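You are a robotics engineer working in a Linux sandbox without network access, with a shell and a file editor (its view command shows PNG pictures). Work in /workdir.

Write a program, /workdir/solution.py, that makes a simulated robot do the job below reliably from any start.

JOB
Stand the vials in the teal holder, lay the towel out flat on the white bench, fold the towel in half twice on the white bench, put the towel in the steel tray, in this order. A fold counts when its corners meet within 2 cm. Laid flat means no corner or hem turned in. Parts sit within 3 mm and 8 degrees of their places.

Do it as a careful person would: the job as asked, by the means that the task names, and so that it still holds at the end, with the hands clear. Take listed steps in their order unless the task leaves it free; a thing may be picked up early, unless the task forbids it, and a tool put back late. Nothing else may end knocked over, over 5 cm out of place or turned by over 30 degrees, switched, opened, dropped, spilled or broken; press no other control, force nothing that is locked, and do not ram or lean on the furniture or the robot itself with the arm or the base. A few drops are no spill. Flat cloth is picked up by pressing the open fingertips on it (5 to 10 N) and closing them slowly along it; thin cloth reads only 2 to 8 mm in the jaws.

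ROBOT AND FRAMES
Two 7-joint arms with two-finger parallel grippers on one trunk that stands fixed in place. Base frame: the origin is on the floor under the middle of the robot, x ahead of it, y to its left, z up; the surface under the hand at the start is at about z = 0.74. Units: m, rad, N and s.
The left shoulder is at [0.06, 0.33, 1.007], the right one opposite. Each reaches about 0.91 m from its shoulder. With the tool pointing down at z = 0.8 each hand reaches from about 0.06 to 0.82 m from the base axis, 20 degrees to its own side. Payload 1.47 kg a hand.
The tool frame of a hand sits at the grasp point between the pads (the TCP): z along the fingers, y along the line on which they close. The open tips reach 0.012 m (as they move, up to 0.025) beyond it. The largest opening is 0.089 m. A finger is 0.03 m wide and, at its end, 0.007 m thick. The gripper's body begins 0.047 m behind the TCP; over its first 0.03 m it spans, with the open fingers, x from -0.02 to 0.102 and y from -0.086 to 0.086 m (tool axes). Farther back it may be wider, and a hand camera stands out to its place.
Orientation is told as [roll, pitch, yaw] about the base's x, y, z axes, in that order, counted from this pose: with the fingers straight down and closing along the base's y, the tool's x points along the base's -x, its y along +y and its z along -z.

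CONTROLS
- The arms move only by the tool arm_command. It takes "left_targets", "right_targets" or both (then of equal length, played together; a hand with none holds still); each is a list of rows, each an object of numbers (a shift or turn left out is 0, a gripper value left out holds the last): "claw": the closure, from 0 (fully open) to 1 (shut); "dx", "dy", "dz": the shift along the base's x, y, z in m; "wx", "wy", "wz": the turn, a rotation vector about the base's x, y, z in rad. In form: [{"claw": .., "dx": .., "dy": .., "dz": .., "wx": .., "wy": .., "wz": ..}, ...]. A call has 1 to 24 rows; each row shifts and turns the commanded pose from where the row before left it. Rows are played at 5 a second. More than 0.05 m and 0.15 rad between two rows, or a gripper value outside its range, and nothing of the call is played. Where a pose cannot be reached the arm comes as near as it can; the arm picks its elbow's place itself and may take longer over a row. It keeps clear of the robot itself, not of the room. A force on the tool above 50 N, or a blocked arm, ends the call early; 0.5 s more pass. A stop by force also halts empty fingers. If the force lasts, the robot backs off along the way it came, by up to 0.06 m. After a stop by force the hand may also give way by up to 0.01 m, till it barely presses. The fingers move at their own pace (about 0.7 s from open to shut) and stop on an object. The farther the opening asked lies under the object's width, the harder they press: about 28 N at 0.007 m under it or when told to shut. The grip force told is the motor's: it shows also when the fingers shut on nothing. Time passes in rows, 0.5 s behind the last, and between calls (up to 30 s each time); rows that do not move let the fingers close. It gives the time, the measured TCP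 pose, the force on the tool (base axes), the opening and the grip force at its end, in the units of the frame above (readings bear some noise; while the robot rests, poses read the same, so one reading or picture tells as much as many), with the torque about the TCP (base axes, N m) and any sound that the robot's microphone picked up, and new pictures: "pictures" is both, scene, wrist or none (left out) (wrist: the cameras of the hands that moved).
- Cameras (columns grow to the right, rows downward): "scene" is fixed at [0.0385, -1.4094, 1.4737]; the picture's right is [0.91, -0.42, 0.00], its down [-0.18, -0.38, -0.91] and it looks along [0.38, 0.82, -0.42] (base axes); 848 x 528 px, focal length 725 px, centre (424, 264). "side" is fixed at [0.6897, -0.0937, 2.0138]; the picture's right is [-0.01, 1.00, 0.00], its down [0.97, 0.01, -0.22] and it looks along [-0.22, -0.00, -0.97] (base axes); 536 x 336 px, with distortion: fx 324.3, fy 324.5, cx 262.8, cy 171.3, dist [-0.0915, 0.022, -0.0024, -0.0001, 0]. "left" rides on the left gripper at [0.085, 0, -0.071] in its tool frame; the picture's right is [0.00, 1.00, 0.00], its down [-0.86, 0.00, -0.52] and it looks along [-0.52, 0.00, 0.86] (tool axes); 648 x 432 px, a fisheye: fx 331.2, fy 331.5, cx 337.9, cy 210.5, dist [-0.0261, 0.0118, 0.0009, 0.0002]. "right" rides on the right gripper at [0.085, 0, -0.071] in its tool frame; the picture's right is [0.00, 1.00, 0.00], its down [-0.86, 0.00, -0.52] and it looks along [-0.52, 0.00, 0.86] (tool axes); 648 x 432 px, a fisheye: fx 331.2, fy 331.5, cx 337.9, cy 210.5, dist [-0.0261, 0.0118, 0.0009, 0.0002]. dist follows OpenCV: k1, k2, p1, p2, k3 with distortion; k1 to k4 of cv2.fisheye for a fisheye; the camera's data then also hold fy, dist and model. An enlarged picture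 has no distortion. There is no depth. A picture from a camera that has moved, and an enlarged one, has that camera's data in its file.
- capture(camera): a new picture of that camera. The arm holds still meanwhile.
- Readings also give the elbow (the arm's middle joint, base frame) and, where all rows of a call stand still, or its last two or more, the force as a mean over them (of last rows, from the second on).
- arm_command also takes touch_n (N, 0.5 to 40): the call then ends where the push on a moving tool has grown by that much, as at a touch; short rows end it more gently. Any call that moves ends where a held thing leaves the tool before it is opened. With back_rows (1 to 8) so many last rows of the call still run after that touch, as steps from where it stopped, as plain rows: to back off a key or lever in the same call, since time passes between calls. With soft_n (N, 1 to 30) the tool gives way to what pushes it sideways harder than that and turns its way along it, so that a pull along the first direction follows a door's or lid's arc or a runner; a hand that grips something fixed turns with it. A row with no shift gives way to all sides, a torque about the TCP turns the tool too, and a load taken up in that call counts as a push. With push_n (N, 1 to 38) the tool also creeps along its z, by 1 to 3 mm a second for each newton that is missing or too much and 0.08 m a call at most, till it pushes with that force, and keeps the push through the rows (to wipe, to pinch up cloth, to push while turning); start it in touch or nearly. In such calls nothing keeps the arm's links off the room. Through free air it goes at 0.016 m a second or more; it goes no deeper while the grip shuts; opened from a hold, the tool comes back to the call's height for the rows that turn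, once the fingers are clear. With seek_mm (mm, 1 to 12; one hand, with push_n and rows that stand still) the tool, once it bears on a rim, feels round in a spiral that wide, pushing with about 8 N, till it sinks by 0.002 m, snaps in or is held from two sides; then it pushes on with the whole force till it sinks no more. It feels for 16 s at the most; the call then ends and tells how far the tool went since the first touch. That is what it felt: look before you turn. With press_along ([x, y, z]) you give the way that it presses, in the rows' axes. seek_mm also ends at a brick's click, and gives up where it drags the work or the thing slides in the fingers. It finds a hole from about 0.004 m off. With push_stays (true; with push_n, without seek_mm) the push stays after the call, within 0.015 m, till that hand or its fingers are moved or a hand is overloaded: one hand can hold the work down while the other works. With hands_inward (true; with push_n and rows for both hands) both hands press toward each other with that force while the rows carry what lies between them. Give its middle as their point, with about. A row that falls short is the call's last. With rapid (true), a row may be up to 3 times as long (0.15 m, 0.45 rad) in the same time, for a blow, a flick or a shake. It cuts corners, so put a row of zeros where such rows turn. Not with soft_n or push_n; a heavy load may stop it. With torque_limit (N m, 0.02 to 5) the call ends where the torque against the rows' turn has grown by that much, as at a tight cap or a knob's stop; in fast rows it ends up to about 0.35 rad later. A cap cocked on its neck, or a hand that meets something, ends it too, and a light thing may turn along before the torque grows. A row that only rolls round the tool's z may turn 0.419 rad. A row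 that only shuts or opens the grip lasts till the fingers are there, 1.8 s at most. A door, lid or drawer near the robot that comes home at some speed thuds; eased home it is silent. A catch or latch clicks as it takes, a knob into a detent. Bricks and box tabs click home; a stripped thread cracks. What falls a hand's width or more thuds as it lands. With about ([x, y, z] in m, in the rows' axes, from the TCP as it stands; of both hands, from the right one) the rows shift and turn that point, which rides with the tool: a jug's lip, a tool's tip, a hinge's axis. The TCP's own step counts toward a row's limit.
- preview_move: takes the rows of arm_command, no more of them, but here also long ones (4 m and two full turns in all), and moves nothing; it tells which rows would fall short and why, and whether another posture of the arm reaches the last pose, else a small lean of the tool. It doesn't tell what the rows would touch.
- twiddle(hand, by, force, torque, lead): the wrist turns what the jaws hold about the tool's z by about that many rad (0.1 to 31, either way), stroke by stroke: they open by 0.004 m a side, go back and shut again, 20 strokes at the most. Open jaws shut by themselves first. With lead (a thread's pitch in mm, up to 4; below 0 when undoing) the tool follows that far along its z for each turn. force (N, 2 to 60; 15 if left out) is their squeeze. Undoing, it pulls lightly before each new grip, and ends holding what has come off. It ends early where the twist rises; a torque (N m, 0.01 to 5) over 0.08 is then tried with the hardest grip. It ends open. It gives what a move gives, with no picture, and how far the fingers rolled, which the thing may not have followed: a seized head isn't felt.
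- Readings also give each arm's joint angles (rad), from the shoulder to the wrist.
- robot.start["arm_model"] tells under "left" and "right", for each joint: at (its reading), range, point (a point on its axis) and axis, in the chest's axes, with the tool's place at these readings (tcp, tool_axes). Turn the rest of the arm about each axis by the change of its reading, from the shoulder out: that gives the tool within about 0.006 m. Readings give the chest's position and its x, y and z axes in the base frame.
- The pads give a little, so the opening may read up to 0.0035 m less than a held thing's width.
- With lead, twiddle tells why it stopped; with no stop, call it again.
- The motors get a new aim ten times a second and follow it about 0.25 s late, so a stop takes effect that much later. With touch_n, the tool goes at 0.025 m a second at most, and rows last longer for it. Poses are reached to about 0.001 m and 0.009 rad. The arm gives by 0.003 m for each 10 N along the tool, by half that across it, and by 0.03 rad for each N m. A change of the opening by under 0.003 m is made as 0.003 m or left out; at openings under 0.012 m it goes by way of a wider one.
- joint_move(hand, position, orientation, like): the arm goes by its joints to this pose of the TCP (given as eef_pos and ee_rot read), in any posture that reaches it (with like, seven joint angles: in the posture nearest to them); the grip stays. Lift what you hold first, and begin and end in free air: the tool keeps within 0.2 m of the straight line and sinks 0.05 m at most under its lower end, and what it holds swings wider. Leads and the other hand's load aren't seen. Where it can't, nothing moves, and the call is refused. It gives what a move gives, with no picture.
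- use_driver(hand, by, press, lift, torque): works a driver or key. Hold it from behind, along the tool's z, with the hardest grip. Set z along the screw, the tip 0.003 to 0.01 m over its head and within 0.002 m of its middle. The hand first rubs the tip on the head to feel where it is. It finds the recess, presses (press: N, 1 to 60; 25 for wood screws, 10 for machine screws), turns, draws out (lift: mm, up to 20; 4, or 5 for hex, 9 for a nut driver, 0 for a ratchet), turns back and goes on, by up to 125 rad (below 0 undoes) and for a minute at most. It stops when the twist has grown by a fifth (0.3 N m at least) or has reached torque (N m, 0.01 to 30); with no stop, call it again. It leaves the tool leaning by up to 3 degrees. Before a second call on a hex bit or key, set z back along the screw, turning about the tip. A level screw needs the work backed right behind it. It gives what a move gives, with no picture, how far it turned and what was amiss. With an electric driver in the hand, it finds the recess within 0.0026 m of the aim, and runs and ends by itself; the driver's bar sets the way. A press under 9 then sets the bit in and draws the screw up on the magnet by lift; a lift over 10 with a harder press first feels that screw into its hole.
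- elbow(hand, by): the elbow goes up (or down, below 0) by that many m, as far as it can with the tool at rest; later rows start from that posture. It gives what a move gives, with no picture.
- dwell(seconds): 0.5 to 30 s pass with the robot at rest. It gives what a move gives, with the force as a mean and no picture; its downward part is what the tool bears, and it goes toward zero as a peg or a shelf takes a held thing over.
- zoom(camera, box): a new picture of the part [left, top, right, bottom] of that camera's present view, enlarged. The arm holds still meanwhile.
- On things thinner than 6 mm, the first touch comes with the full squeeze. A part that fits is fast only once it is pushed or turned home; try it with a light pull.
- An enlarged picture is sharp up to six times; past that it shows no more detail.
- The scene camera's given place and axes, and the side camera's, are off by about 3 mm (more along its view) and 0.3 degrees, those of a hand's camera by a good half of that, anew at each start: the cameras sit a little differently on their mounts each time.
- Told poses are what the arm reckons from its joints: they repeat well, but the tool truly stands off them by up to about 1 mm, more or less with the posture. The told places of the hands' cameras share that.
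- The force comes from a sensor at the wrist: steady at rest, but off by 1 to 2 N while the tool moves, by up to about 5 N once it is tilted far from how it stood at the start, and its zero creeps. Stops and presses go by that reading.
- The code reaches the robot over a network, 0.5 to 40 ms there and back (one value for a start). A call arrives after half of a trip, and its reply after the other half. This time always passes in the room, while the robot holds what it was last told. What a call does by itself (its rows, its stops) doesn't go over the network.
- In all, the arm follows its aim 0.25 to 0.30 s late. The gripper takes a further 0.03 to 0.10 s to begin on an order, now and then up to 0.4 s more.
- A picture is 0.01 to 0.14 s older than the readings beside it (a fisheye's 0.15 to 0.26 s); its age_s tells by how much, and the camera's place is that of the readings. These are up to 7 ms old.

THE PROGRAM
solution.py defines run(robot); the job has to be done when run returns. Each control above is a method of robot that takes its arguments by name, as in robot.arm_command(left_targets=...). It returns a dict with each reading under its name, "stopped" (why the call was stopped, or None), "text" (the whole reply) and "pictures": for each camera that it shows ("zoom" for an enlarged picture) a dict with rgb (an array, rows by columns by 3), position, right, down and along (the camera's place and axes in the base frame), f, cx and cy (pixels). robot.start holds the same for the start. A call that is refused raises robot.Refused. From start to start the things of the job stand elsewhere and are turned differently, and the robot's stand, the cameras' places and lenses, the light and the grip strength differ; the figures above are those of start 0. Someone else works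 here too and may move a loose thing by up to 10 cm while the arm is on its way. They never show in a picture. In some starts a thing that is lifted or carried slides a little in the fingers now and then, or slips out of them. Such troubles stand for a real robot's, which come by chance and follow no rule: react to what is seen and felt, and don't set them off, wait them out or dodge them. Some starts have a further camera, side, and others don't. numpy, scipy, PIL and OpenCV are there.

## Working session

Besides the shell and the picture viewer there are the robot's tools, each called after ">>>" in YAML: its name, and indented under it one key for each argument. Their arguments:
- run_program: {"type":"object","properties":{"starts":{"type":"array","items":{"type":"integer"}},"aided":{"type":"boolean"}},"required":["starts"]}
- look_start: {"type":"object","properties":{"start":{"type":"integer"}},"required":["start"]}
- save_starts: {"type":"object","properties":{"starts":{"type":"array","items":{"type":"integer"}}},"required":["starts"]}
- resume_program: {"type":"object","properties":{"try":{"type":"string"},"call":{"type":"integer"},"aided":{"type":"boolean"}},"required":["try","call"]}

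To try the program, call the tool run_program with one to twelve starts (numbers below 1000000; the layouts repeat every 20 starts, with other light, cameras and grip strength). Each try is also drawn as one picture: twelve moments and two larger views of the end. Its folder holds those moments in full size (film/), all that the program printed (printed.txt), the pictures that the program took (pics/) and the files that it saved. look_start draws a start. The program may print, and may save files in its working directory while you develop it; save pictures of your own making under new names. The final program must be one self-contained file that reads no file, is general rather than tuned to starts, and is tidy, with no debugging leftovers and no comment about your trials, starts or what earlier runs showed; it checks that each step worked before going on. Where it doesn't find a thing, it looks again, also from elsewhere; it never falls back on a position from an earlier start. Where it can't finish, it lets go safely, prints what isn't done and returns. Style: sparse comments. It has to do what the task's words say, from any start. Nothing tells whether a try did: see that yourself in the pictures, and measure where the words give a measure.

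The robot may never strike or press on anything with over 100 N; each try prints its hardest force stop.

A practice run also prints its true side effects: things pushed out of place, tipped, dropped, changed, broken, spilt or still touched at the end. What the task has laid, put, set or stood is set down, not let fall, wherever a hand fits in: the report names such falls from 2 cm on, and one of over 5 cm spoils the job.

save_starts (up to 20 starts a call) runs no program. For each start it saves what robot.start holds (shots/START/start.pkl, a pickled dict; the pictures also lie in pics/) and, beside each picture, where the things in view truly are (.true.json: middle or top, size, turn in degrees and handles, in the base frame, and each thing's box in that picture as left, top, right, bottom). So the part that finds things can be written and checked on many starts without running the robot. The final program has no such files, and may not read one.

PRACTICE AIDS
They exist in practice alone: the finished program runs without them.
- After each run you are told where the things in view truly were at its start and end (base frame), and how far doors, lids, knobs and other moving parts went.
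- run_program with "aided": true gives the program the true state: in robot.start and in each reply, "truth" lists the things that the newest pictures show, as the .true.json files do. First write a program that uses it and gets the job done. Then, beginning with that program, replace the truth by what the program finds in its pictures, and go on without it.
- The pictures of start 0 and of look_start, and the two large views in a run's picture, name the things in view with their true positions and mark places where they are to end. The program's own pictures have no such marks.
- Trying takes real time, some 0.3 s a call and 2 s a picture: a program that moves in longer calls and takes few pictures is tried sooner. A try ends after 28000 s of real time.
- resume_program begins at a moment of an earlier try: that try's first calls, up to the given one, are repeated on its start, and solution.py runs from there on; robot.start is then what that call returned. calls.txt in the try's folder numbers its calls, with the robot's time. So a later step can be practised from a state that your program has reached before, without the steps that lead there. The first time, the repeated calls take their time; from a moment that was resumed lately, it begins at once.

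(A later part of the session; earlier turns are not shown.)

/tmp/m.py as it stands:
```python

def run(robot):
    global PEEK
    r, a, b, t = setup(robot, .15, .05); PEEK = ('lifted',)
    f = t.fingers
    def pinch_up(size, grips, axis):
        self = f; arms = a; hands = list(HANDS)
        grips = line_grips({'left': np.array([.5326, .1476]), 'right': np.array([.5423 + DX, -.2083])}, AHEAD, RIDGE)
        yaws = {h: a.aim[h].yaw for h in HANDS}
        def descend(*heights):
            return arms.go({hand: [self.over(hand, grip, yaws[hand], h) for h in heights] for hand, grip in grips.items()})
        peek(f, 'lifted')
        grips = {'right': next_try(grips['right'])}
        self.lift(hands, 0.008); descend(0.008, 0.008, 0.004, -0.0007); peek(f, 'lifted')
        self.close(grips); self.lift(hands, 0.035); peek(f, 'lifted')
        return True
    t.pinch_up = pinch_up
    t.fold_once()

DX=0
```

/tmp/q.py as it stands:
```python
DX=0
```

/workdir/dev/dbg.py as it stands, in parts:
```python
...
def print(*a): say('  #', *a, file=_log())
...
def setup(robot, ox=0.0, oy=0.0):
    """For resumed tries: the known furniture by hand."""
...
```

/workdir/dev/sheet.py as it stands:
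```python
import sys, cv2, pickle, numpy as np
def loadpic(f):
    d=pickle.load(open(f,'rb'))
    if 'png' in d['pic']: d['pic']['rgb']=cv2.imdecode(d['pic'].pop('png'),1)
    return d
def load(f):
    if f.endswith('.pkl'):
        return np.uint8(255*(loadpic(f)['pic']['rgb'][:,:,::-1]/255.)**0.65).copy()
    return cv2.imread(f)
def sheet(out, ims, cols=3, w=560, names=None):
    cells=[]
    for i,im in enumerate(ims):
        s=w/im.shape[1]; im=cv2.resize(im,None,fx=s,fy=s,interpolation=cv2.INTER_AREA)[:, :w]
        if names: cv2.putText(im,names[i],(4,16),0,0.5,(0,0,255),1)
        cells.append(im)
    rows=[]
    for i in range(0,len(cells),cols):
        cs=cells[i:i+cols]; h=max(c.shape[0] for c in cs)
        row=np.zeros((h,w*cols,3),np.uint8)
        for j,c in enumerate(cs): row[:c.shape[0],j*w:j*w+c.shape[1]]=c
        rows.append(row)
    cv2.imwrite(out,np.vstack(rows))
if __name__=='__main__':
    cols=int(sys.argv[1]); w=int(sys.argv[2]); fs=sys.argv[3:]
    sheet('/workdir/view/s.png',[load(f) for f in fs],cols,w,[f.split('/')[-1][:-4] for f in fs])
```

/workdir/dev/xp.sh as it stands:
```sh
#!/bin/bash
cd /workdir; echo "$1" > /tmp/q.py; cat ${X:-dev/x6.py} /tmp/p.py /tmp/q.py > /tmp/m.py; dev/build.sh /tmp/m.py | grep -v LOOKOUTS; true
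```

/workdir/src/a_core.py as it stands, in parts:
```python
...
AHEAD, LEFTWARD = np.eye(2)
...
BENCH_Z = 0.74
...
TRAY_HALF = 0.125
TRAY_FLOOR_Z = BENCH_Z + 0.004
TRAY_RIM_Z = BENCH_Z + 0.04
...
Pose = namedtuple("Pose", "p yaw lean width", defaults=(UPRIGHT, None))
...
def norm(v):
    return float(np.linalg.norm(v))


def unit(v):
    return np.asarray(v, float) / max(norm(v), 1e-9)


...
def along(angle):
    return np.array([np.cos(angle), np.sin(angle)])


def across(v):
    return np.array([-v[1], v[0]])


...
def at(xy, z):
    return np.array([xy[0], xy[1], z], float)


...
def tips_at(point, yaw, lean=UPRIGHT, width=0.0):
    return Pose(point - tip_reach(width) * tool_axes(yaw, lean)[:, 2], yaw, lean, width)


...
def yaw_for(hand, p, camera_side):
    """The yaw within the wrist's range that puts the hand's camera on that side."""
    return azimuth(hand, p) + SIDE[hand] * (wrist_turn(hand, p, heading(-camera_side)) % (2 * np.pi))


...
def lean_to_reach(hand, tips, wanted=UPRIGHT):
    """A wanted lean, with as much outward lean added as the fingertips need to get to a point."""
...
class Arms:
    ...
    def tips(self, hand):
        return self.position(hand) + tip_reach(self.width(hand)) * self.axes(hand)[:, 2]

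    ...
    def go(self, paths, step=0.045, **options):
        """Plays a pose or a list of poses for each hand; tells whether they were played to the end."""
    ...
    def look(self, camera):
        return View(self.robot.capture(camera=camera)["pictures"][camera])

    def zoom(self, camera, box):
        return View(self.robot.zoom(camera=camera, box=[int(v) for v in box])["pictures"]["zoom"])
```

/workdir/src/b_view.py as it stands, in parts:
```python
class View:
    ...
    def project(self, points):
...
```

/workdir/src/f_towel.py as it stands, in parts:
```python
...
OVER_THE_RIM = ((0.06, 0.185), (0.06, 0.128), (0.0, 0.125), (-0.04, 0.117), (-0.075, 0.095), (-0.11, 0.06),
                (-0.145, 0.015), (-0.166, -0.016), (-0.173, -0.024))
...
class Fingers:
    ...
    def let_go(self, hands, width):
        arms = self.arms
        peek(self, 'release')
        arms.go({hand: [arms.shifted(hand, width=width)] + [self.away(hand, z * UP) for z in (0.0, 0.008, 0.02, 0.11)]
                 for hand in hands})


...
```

View /workdir/view/s.png

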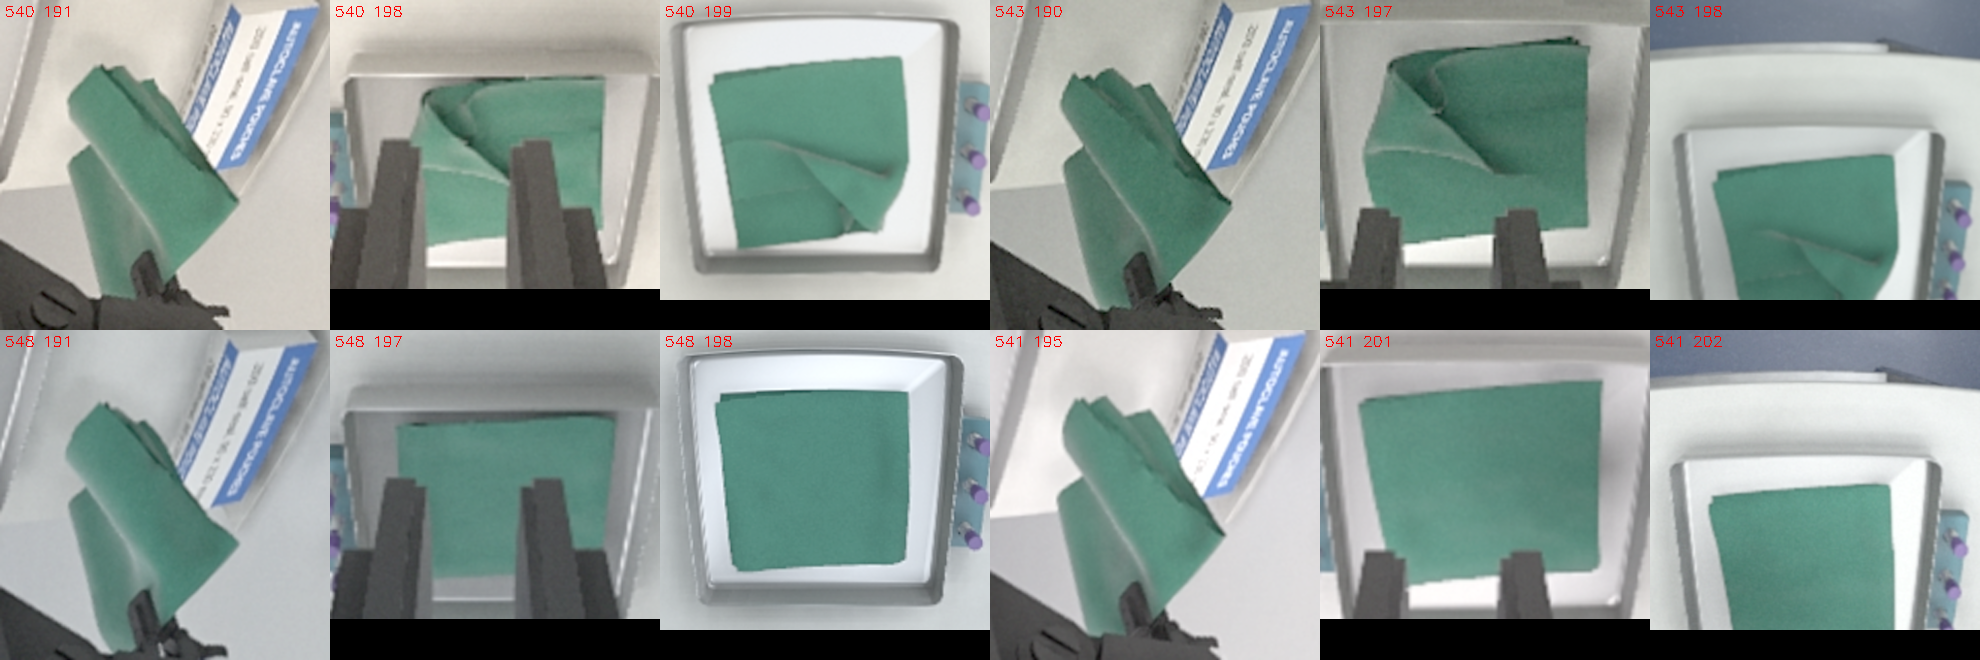

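```bash
cd /workdir && cat dev/dbg.py; cat dev/build.sh; cat dev/x13.py; cat /tmp/p.py; cat dev/peeks.py; cat dev/main_all.py; cat dev/stows.py
```

```text
import time as _time, json as _json
_L = []
def _log():
    if not _L: _L.append(open('log.txt', 'w', buffering=1))
    return _L[0]
say = print
def print(*a): say('  #', *a, file=_log())
class Spy:
    def __init__(s, robot):
        s._r = robot; s.start = robot.start; s.Refused = robot.Refused; s.n = 0; s.truth = robot.start.get('truth'); s.t0 = _time.time()
        if 'left_eef_pos' not in s.start:
            s.start = dict(s.start, **{k: v for k, v in robot.dwell(seconds=0.5).items() if k != 'pictures'}); s.n = 1
        s.log = _log(); s.pic = 0; s.limit = 1e9
    def towel(s):
        for t in s.truth or []:
            if t['name'] == 'towel': return t
    def corners(s): return np.array(s.towel()['own_corners'])
    def __getattr__(s, name):
        f = getattr(s._r, name)
        def g(**kw):
            if _time.time() - s.t0 > s.limit: raise Failed('dev time limit')
            t = _time.time(); r = f(**kw); s.n += 1
            if r.get('truth'): s.truth = r['truth']
            line = '%d %s %.0fs' % (s.n, name, _time.time() - t)
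            if 'clock' in r:
                line += ' t=%.1f' % r['clock']
                for h in HANDS:
                    if h + '_targets' in kw or name != 'arm_command':
                        line += ' %s n%d %s r%s F%s w%.4f g%.0f j7 %.2f' % (h[0].upper(), len(kw.get(h + '_targets', [])), r[h + '_eef_pos'], [round(v, 2) for v in r[h + '_ee_rot']], r[h + '_force'], r[h + '_grip_width'], r[h + '_grip_force'], r[h + '_joint angles'][6])
                line += ' ' + str({k: v for k, v in kw.items() if 'targets' not in k} or '')
                extra = [l for l in r['text'].split('\n') if not l.startswith(('left_', 'right_', 'chest', 'clock', 'left joints', 'right joints', 'stops so far'))]
                if extra: line += ' !! ' + ' | '.join(extra)[:300]
            else:
                line += ' ' + str({k: v for k, v in kw.items() if 'targets' not in k})
                if name == 'preview_move': line += r['text'][:400]
            for c, p in (r.get('pictures') or {}).items():
                import pickle
                q = dict(p); q['png'] = cv2.imencode('.png', q.pop('rgb'))[1]
                pickle.dump(dict(pic=q, truth=r.get('truth')), open('p%03d_%s.pkl' % (s.n, c), 'wb'))
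                tw = [t for t in r.get('truth') or [] if t['name'] == 'towel']
                if tw: line += ' %s open %s top %s' % (tw[0]['own_corners'], tw[0]['lies_open'], tw[0]['top_z'])
            s.log.write(line.replace(', ', ',') + '\n')
            return r
        return g

CYCLES = 4; ONCE = True; VARIANT = 9; FOLD_LEAN = 0.4; SWEEP = 0.0; PEEK = ()
def note(t):
    tw = t.arms.robot.towel()
    if tw:
        c = np.array(tw['own_corners']); d = [norm(c[i] - c[j]) for i in range(4) for j in range(i)]
        print('  TRUE n%d open %.2f top %.3f' % (t.arms.robot.n, tw['lies_open'], tw['top_z']), tw['own_corners'], 'd', (np.sort(d) * 1000).round().astype(int).tolist())
_scene = []
def peek(t, what):
    if what not in PEEK: return
    a = t.arms
    if what in ('hang', 'lying'):
        if not _scene: _scene.append(View(a.robot.start['pictures']['scene']) if 'scene' in (a.robot.start.get('pictures') or {}) else a.look('scene'))
        v = _scene[0]; p = (a.tips('left') + a.tips('right')) / 2; p[2] = (p[2] + .74) / 2
        R = max(0.15, 0.6 * norm(a.tips('left') - a.tips('right')), p[2] - .7)
        if what == 'lying': p = at(t.cloth.box.centre, .75); R = t.cloth.box.half.max() * 1.25
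        u = v.project(p); k = R * v.focal[0] / norm(p - v.origin)
        try: a.zoom('scene', [max(0, u[0] - 1.2 * k), max(0, u[1] - k), min(v.level.shape[1], u[0] + 1.2 * k), min(v.level.shape[0], u[1] + k)])
        except a.robot.Refused: pass
    if what == 'raised':
        u = _scene[0].project(a.tips('right') + [.03, .04, -0.02]); a.zoom('scene', [u[0] - 54, u[1] - 40, u[0] + 54, u[1] + 40])
    elif 'end' in PEEK:
        if not _scene: _scene.append(a.look('scene'))
        u = _scene[0].project(a.tips('right') - [0, 0, 0.005]); a.zoom('scene', [u[0] - 24, u[1] - 24, u[0] + 24, u[1] + 24])
        a.zoom('right', [338 - 60, 255 - 70, 338 + 60, 255 + 50])
    elif what in ('scooped', 'turned', 'entry', 'pat'): a.zoom('left', [338 - 200, 255 - 120, 338 + 200, 255 + 130])
    elif what not in ('hang', 'lying'):
        for h in HANDS: a.zoom(h, [338 - 150, 255 - 150, 338 + 150, 255 + 50])
    print('  peek', what, a.robot.n, [a.width(h) for h in HANDS]); note(t)

def setup(robot, ox=0.0, oy=0.0):
    """For resumed tries: the known furniture by hand."""
    np.set_printoptions(precision=4, suppress=True, legacy='1.25')
    r = Spy(robot); a = Arms(r); b = Bench(a); o = np.array([ox, oy])
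    b.holder = Box(o + [.284, -.415], along(np.pi / 2), HOLDER_HALF); b.tray = Box(o + [.427, -.415], along(0), np.full(2, TRAY_HALF)); b.rack = Box(o + [.261, .195], along(np.pi / 2), RACK_HALF)
    t = Towel.__new__(Towel); t.arms = a; t.bench = b; t.cloth = None; t.shunned = []; t.fingers = Fingers(a); t.to_do = list(TOWEL_STEPS); t.held_hem = -AHEAD
    b.clutter = Box(o + [.543, -.105], along(0), np.array([.334, .489])).gap(PLAN) > 0
    return r, a, b, t
#!/bin/bash
# build.sh [main file]  -> solution.py with the logging wrapper
cd /workdir; cat src/[a-y]_*.py dev/dbg.py ${1:-dev/main.py} > solution.py; python3 dev/lint.py

def run(robot):
    np.set_printoptions(precision=2, suppress=True, legacy='1.25')
    r = Spy(robot); a = Arms(r); b = Bench(a); b.stand_aside('right')
    h = int(np.asarray(robot.start['pictures']['scene']['rgb'], np.int64).sum())
    def go(tag, poses, step=.02):
        ok = a.go({'left': [p._replace(p=p.p + .004 * UP) for p in poses]}, step); q = np.array(a.joints('left'))
        print(tag, ok, q)
    for spot, head in (((.49, .01), 0), ((.49, .06), .03), ((.545, .06), .12)):
        for V in range(3):
            spot = np.array(spot); way = along(head); left = across(way)
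            near, far = (spot + s * TOWEL / 2 * way + TOWEL / 4 * left - .006 * way for s in (-1, 1))
            print('---', spot, head, V)
            a.park({'left': Towel.viewpoint('left', spot + .1 * LEFTWARD)}); a.swing('left', Towel.viewpoint('left', spot + .1 * LEFTWARD), (0, 1.3, 1.8))
            sc = Scoop(near, way, 0, -1, .018, .08); u = sc.pose; ready = u(.018, -.03, .12); e = .153
            a.go({'left': a.aim['left']._replace(p=ready.p + at(.1 * way + .05 * left, .1))}); a.roll({'left': ready.yaw})
            go('ready', [ready], .045)
            go('entry', [u(e - .044, -.06, .05), u(e, -.05, .03), u(e, -.01, .006)], .045)
            go('end', [u(e, .031), u(e - .034, .028), u(.018, .018), u(.018, .018, width=0)], .01)
            if V == 1:
                a.state = r.elbow(hand='left', by=.2); print('elbow', np.array(a.joints('left')))
            start, yaw = a.tips('left'), a.aim['left'].yaw
            def pose(s):
                p = start + np.sin(np.pi * s / 2) ** 2 * (at(far - .035 * way - .009 * left, BENCH_Z + .02) - start) + .105 * np.sin(np.pi * s) * UP
                lean = np.interp(s, (0, .7), (.8, -.45)) * way + (V == 2) * np.interp(s, (0, .125, .4, .7), (0, .35, .35, 0)) * left
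                return tips_at(p, yaw, lean_to_reach('left', p, lean))
            for ss in ((.125,), (.25,), (.375,), (.5,), (.625, .75, .85, 1)): go('f%.2f %s' % (ss[-1], pose(ss[-1]).lean), [pose(s) for s in ss])

# peeks.py kinds cols width dirs : zoom pictures of the given peek kinds (kind[:index])
import sys, re
sys.path.insert(0, '/workdir/dev')
from sheet import *
kinds = sys.argv[1].split(','); cols = int(sys.argv[2]); w = int(sys.argv[3]); ims = []; names = []
for d in sys.argv[4:]:
    P = re.findall(r'peek (\w+) (\d+)', open(d + '/log.txt').read())
    for k in kinds:
        k, i, back = (k.split(':') + ['0', '0'])[:3]
        ns = [int(n) for kk, n in P if kk == k]
        try:
            n = ns[int(i)] - int(back); ims.append(load('%s/p%03d_zoom.pkl' % (d, n))); names.append('%s:%d %s' % (d.split('start')[-1], n, k))
        except (IndexError, OSError): pass
sheet('/workdir/view/s.png', ims, cols, w, names)

def run(robot):
    global PEEK, VARIANT, FOLD_SLACK, CYCLES, ONCE
    PEEK = ('lying',); CYCLES = 5; ONCE = True
    np.set_printoptions(precision=4, suppress=True, legacy='1.25')
    FOLD_SLACK = 0.02
    r = Spy(robot); a = Arms(r); b = Bench(a); r.limit = 2400
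    fold, once = Towel.fold_again, Towel.fold_once
    def fold_again(self):
        global PEEK
        PEEK = ('scooped', 'raised', 'lying'); return fold(self)
    def fold_once(self):
        peek(self, 'lying'); return once(self)
    Towel.fold_again, Towel.fold_once = fold_again, fold_once
    try:
        Vials(a, b).run()
        Towel(a, b).run()
        print('DONE')
    except Failed as e:
        print('FAILED', e)
    except Exception:
        import traceback; print('FAILED crash', traceback.format_exc())
    print('real', _time.time() - r.t0)
import sys,re,numpy as np
for d in sys.argv[1:]:
    t=open(d+'/log.txt').read()
    if '== stow' not in t: continue
    pre,t=t.split('== stow')[:2]
    q=np.array(eval(re.findall(r'quad (\[\[.*?\]\])',pre)[-1])); 
    out=[d[-3:], re.findall(r'sides (\[.*?\])',pre)[-1].replace('0.','')]
    for l in t.split('pack corner')[0].split('\n'):
        m=re.search(r'R n(\d+) \[(.*?)\] r\S+ F\[(.*?)\] w(\S+) g(\d+)',l)
        if m and float(m[2].split(',')[2])<.8: out.append('%.1f/g%s/F%.0f'%(1000*float(m[4]),m[5],float(m[3].split(',')[2])))
        if 'widths' in l: out.append('|')
    out.append(re.findall(r'pack corner (.*)',t)[0] if 'pack corner' in t else '')
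    print(*out)
```

```bash
cd /workdir && cat > dev/x22.py <<'E'

def shot(a, cam, p, R):
    v = _views.get(cam)
    if v is None: v = _views[cam] = a.look(cam)
    u = v.project(p); k = R * v.focal[0] / norm(p - v.origin); H, W = v.level.shape
    a.zoom(cam, [max(0, u[0] - 1.25 * k), max(0, u[1] - k), min(W, u[0] + 1.25 * k), min(H, u[1] + k)])
_views = {}

def run(robot):
    r, a, b, t = setup(robot, OX, OY)
    f = t.fingers; way = AHEAD; left = LEFTWARD
    rim = b.tray.centre + TRAY_HALF * way - 0.008 * left
    def held(xy, z, tilt=0.0, side=0.1, twist=0.0):
        lean = lean_to_reach("right", at(xy, z), tilt * way + side * left)
        return tips_at(at(xy, z), yaw_for("right", xy, -left) + twist, lean)
    p = at(b.tray.centre + [0.02, 0.30], BENCH_Z + .30)
    a.go({'left': Pose(p, yaw_for('left', p, LEFTWARD), np.array([0, -.25]), 0.08)})
    c = at(b.tray.centre + [.05, 0], .82)
    for shift, height in OVER_THE_RIM:
        a.go({'right': held(rim + shift * way, TRAY_RIM_Z + height, np.clip(-3 * shift, 0, .3))}, 0.012)
        shot(a, 'left', c, .17); shot(a, 'scene', c, .15)
    shift, height = OVER_THE_RIM[-1]
    for tw in (.25, .5, 0):
        a.go({'right': held(rim + shift * way, TRAY_RIM_Z + height + .01 * (tw > 0), .3, .1, tw)}, 0.012)
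        shot(a, 'left', c, .17); shot(a, 'scene', c, .15)
E
echo "OX=OY=0" > /tmp/p.py; X=dev/x22.py dev/xp.sh ""
```

```text
(no output)
```

>>> resume_program:
  try: "082_start540"
  call: 159
  aided: true

```text
start 540: the program ran to its end; ended at 311 s after 39 calls; force stops 0; side effects: ac towel is still touched; picture: runs/083_start540/film.png
truly, at the start (base frame, m): spore vial middle [0.261, 0.24, 0.774], turned -90.0 degrees; spore vial middle [0.261, 0.195, 0.774], turned -90.0 degrees; spore vial middle [0.261, 0.15, 0.774], turned -90.0 degrees; towel middle [0.473, 0.19, 0.761], its own corners [[0.473, 0.168, 0.741], [0.423, 0.067, 0.75], [0.546, 0.221, 0.741], [0.496, 0.336, 0.741]], 24% lying open; white bench top [0.543, -0.105, 0.74], turned -90.0 degrees; tray top [0.427, -0.415, 0.744], turned -90.0 degrees; measuring flask middle [0.809, 0.295, 0.845], turned -80.0 degrees; steel tray middle [0.409, -0.415, 0.76], turned -90.0 degrees
truly, at the end (base frame, m): spore vial middle [0.284, -0.371, 0.774], turned -90.0 degrees; spore vial middle [0.284, -0.416, 0.774], turned -103.0 degrees; spore vial middle [0.283, -0.46, 0.774], turned -90.0 degrees; towel middle [0.432, -0.402, 0.752], its own corners [[0.495, -0.297, 0.757], [0.512, -0.407, 0.76], [0.489, -0.3, 0.745], [0.494, -0.298, 0.747]], 22% lying open; white bench top [0.543, -0.105, 0.74], turned -90.0 degrees; tray top [0.427, -0.415, 0.744], turned -90.0 degrees; steel tray middle [0.409, -0.415, 0.76], turned -90.0 degrees; box of autoclave pouches middle [0.814, -0.435, 0.765], turned -87.0 degrees
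```

```bash
cd /workdir && cut -c1-200 runs/083_start540/log.txt | grep arm_command; python3 dev/sheet.py 6 330 runs/083_start540/p*zoom.pkl
```

```text
1 arm_command 5s t=293.1 L n4 [0.4471,-0.1152,1.0396] r[-0.01,-0.25,-1.57] F[0.1,0.0,0.0] w0.0796 g0 j7 2.02 
2 arm_command 2s t=293.9 R n1 [0.6127,-0.4249,0.9892] r[0.01,-0.1,1.57] F[0.1,0.2,-1.0] w0.0044 g29 j7 1.35 
7 arm_command 6s t=295.8 R n5 [0.6124,-0.4248,0.9313] r[-0.0,-0.1,1.57] F[0.6,-0.1,-0.8] w0.0044 g28 j7 1.33 
10 arm_command 6s t=297.8 R n6 [0.552,-0.4258,0.9282] r[-0.0,-0.1,1.57] F[0.1,0.1,-1.3] w0.0044 g28 j7 1.29 
13 arm_command 6s t=299.4 R n4 [0.509,-0.4254,0.92] r[-0.12,-0.1,1.58] F[0.3,0.3,-0.9] w0.0044 g27 j7 1.20 
16 arm_command 5s t=301.0 R n4 [0.4718,-0.4256,0.8987] r[-0.22,-0.1,1.59] F[0.8,0.4,-0.9] w0.0044 g28 j7 1.08 
19 arm_command 6s t=302.7 R n5 [0.435,-0.4254,0.8625] r[-0.3,-0.09,1.59] F[0.5,-0.1,-1.2] w0.0044 g28 j7 0.92 
22 arm_command 6s t=304.5 R n5 [0.3999,-0.4255,0.8174] r[-0.3,-0.1,1.59] F[0.5,0.1,-0.8] w0.0044 g28 j7 0.73 
25 arm_command 5s t=306.1 R n4 [0.3781,-0.4256,0.7865] r[-0.3,-0.1,1.59] F[0.2,0.2,-0.8] w0.0044 g29 j7 0.46 
28 arm_command 4s t=307.0 R n1 [0.3715,-0.4256,0.779] r[-0.3,-0.1,1.59] F[1.0,0.0,1.0] w0.0044 g28 j7 0.36 
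31 arm_command 5s t=308.2 R n2 [0.3711,-0.4252,0.7885] r[-0.31,-0.02,1.83] F[0.0,0.0,-1.0] w0.0044 g28 j7 0.27 
34 arm_command 5s t=309.3 R n2 [0.3716,-0.4256,0.7886] r[-0.31,0.05,2.07] F[0.4,-0.1,-1.0] w0.0044 g28 j7 0.02 
37 arm_command 7s t=310.9 R n4 [0.3717,-0.4257,0.7791] r[-0.3,-0.1,1.59] F[0.2,-0.2,1.0] w0.0044 g28 j7 0.39 
```

View /workdir/view/s.png

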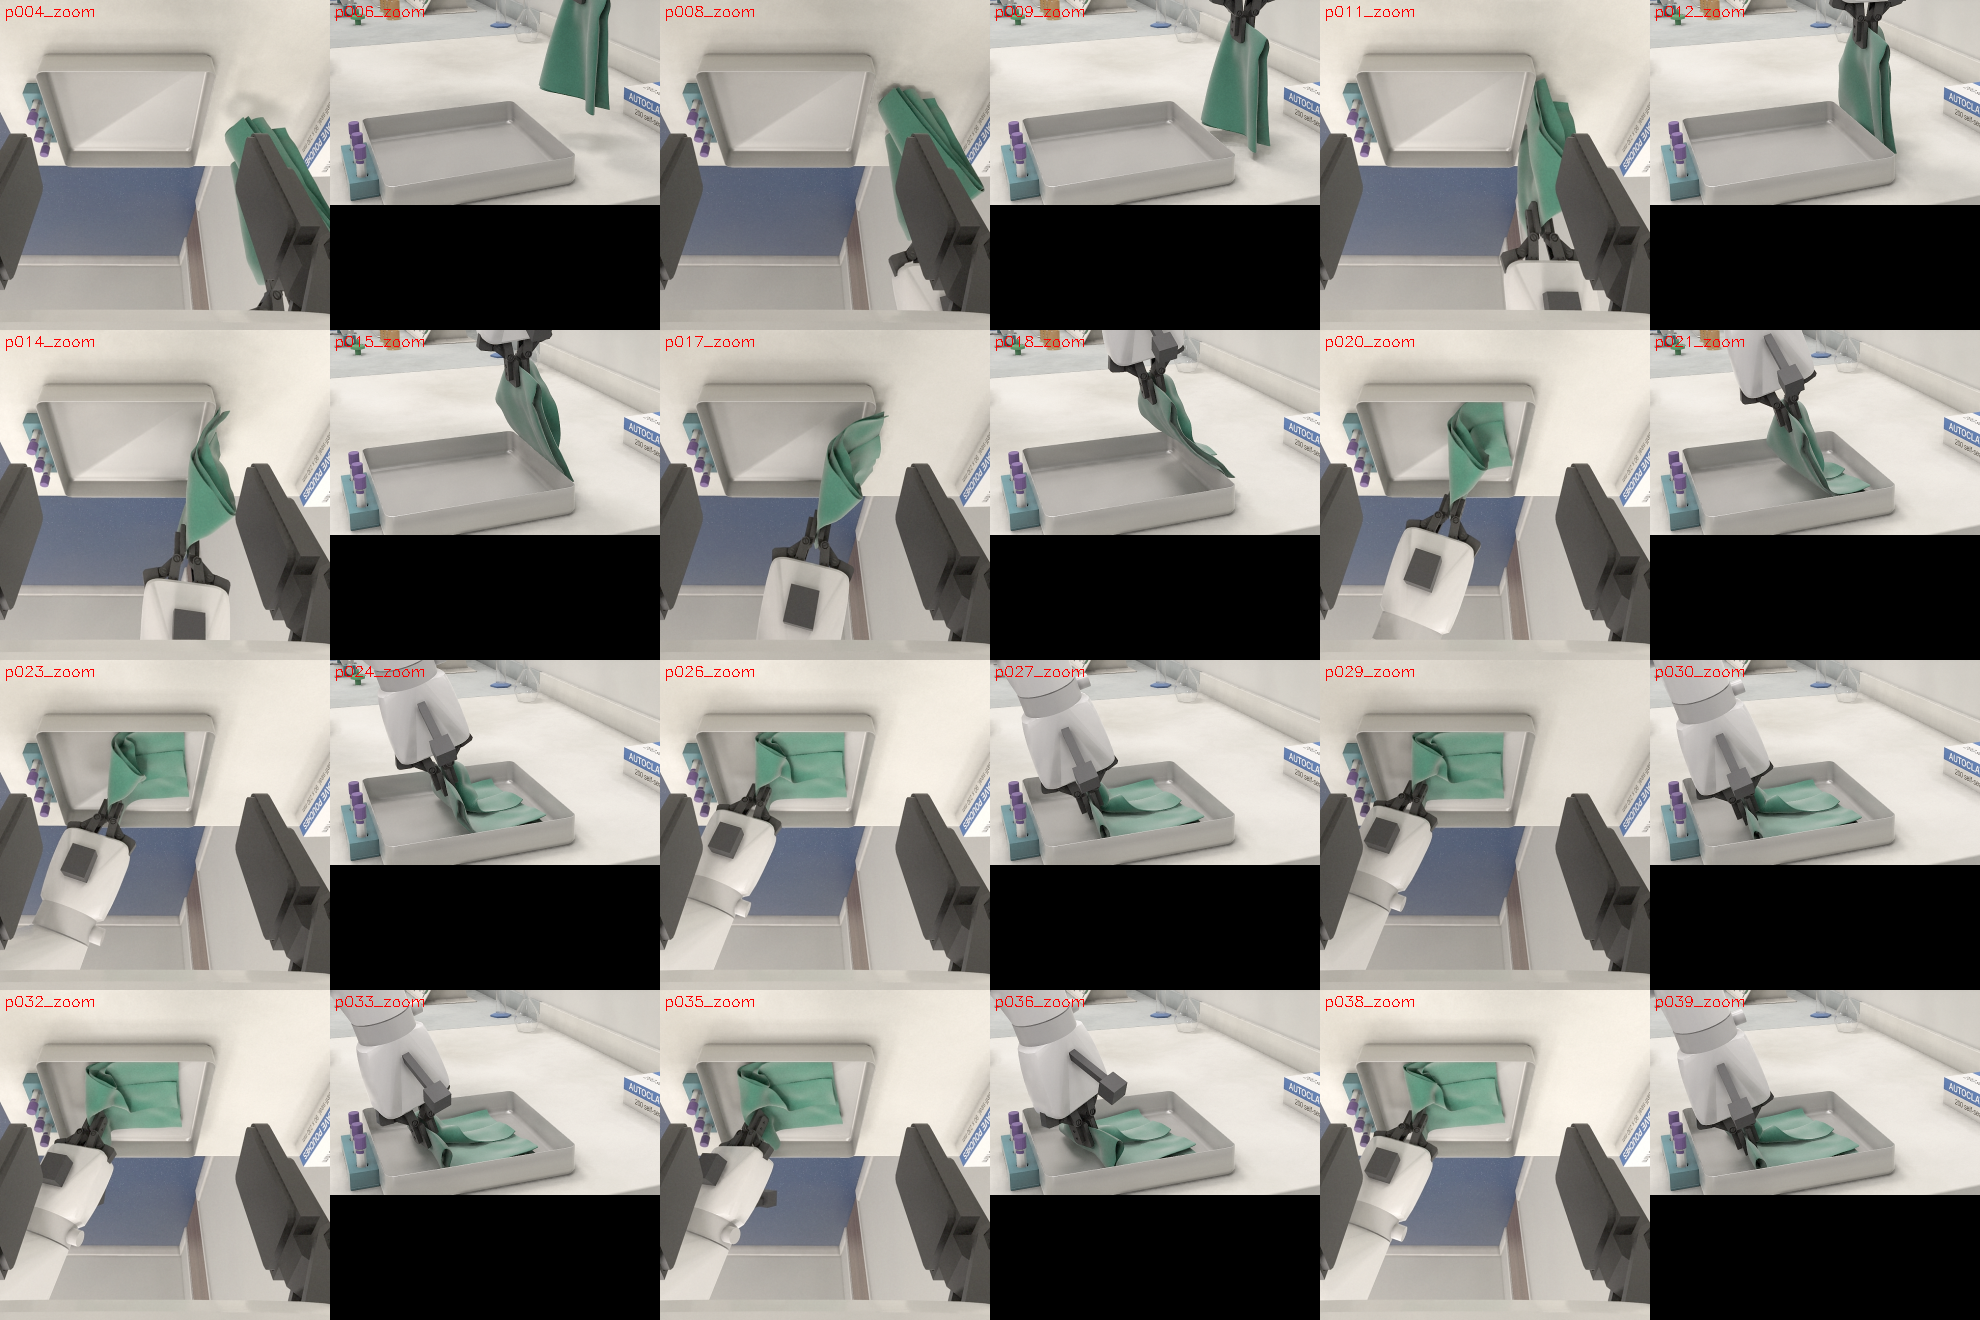

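```bash
cd /workdir && python3 - <<'E'
s=open('dev/x22.py').read()
open('dev/dbg.py','a').write(s.split('def run')[0])
E
cat > dev/x23.py <<'E'

def run(robot):
    r, a, b, t = setup(robot, OX, OY)
    f = t.fingers
    start, way = a.tips("right")[:2], -across(along(a.aim["right"].yaw))
    print(a.tips('right'), way)
    def held(xy, z, way, tilt):
        lean = lean_to_reach("right", at(xy, z), tilt * way + 0.1 * across(way))
        return tips_at(at(xy, z), yaw_for("right", xy, -across(way)), lean)
    back = LEFTWARD; rim = b.tray.centre + TRAY_HALF * back
    first, last = start + L * way, rim + (0.03 + L) * back
    K = np.array([first, first - .1 * way, last + .1 * back, last])
    path = []
    for s in np.linspace(0, 1, 9)[1:]:
        k = K
        while len(k) > 2: k = k[:-1] + s * np.diff(k, axis=0)
        w = unit(k[0] - k[1]); path.append(held(k[0] + s * (k[1] - k[0]) - L * w, BENCH_Z + H0 + (H1 - H0) * s ** 3, w, TILT))
    p = at(b.tray.centre + [0.02, 0.50], BENCH_Z + .36)
    a.go({'left': Pose(p, yaw_for('left', p, LEFTWARD), np.array([0, -.25]), 0.08)})
    def shots():
        c = a.tips('right') + [0, .04, -.02]; shot(a, 'left', c, .15); shot(a, 'scene', c, .13)
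    shots()
    for i in (0, 2, 4, 6):
        a.go({'right': path[i:i + 2]}, .015); shots()
    for group in DRAW:
        a.go({'right': [held(rim + shift * back, TRAY_RIM_Z + height, back, TILT) for shift, height in group]}, 0.012); shots()
    f.let_go(['right'], .03); t.look(b.tray.centre, TRAY_FLOOR_Z + .004)
    shot(a, 'right', at(b.tray.centre, .75), .13); shot(a, 'scene', at(b.tray.centre, .75), .13)
E
cat > /tmp/p.py <<'E'
OX=OY=0; L=.1; H0=.045; H1=.07; TILT=.3
DRAW=[[(-.02,.03)],[(-.07,.03)],[(-.11,.03)],[(-.145,.015),(-.166,-.016),(-.173,-.024)]]
E
X=dev/x23.py dev/xp.sh ""
```

```text
(no output)
```

>>> resume_program:
  try: "082_start540"
  call: 155
  aided: true

```text
start 540: the program ran to its end; ended at 309 s after 37 calls; force stops 0; side effects: none; picture: runs/084_start540/film.png
truly, at the start (base frame, m): spore vial middle [0.261, 0.24, 0.774], turned -90.0 degrees; spore vial middle [0.261, 0.195, 0.774], turned -90.0 degrees; spore vial middle [0.261, 0.15, 0.774], turned -90.0 degrees; towel middle [0.473, 0.19, 0.761], its own corners [[0.473, 0.168, 0.741], [0.423, 0.067, 0.75], [0.546, 0.221, 0.741], [0.496, 0.336, 0.741]], 24% lying open; white bench top [0.543, -0.105, 0.74], turned -90.0 degrees; tray top [0.427, -0.415, 0.744], turned -90.0 degrees; measuring flask middle [0.809, 0.295, 0.845], turned -80.0 degrees; steel tray middle [0.409, -0.415, 0.76], turned -90.0 degrees
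truly, at the end (base frame, m): spore vial middle [0.284, -0.371, 0.774], turned -90.0 degrees; spore vial middle [0.284, -0.416, 0.774], turned -103.0 degrees; spore vial middle [0.283, -0.46, 0.774], turned -90.0 degrees; towel middle [0.407, -0.411, 0.747], its own corners [[0.314, -0.329, 0.753], [0.314, -0.336, 0.754], [0.32, -0.333, 0.745], [0.319, -0.328, 0.747]], 26% lying open; white bench top [0.543, -0.105, 0.74], turned -90.0 degrees; tray top [0.427, -0.415, 0.744], turned -90.0 degrees; steel tray middle [0.409, -0.415, 0.76], turned -90.0 degrees
```

```bash
cd /workdir && cut -c1-150 runs/084_start540/log.txt | grep -v "zoom\|capture"; python3 dev/sheet.py 6 330 runs/084_start540/p*zoom.pkl
```

```text
  # [ 0.5229 -0.0033  0.7869] [ 0.9997 -0.0233]
1 arm_command 4s t=284.5 L n3 [0.4475,0.0849,1.1007] r[-0.01,-0.24,-1.57] F[-0.2,0.4,0.1] w0.0796 g0 j7 1.85 
6 arm_command 9s t=286.7 R n6 [0.4471,-0.0464,0.8082] r[-0.3,-0.1,1.86] F[0.4,0.3,-0.7] w0.0044 g28 j7 2.14 
9 arm_command 11s t=288.6 R n6 [0.401,-0.1089,0.8108] r[-0.31,-0.09,2.2] F[0.4,0.6,-0.7] w0.0044 g28 j7 1.01 
12 arm_command 13s t=290.7 R n6 [0.394,-0.1889,0.8185] r[-0.3,-0.09,2.66] F[0.3,0.0,-1.2] w0.0044 g28 j7 0.21 
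15 arm_command 11s t=292.6 R n6 [0.429,-0.2683,0.8328] r[-0.3,-0.09,-3.13] F[0.5,0.6,-1.2] w0.0040 g27 j7 -0.29 
18 arm_command 8s t=294.4 R n5 [0.4287,-0.3178,0.8331] r[-0.3,-0.09,-3.13] F[0.4,0.3,-0.6] w0.0040 g28 j7 -0.39 
21 arm_command 8s t=296.3 R n5 [0.4285,-0.3676,0.8329] r[-0.3,-0.09,-3.13] F[0.4,0.6,-1.2] w0.0040 g28 j7 -0.48 
24 arm_command 7s t=297.8 R n4 [0.4292,-0.4083,0.8325] r[-0.3,-0.09,-3.13] F[0.5,0.3,-0.7] w0.0040 g28 j7 -0.55 
27 arm_command 12s t=300.4 R n9 [0.429,-0.4711,0.7786] r[-0.3,-0.09,-3.13] F[0.7,0.5,1.0] w0.0044 g28 j7 -0.70 
30 arm_command 8s t=302.6 R n6 [0.4289,-0.4707,0.8884] r[-0.3,-0.09,-3.13] F[0.3,0.3,-0.8] w0.0304 g0 j7 -0.61 
31 arm_command 3s t=306.1 L n15 [0.4017,-0.1152,1.141] r[-0.01,0.0,-1.57] F[-0.4,0.2,0.0] w0.0160 g0 j7 2.73 R n15 [0.4257,-0.4507,1.1393] r[-0.0,0.0,
32 joint_move 1s t=308.2 L n0 [0.4003,-0.115,1.14] r[-0.0,0.0,-1.57] F[-0.1,0.2,0.1] w0.0160 g0 j7 2.46 R n0 [0.4257,-0.4505,1.139] r[0.0,0.0,1.57] F[
  # cloth share 0.252 whole 1 ragged 0.002 sides [0.184 0.181 0.176 0.178] missing [0.005 0.002 0.004 0.001] quad [[0.493, -0.318], [0.309, -0.33], [0
  #   TRUE n34 open 0.26 top 0.757 [[0.314, -0.329, 0.753], [0.314, -0.336, 0.754], [0.32, -0.333, 0.745], [0.319, -0.328, 0.747]] d [5, 7, 8, 11, 11,
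```

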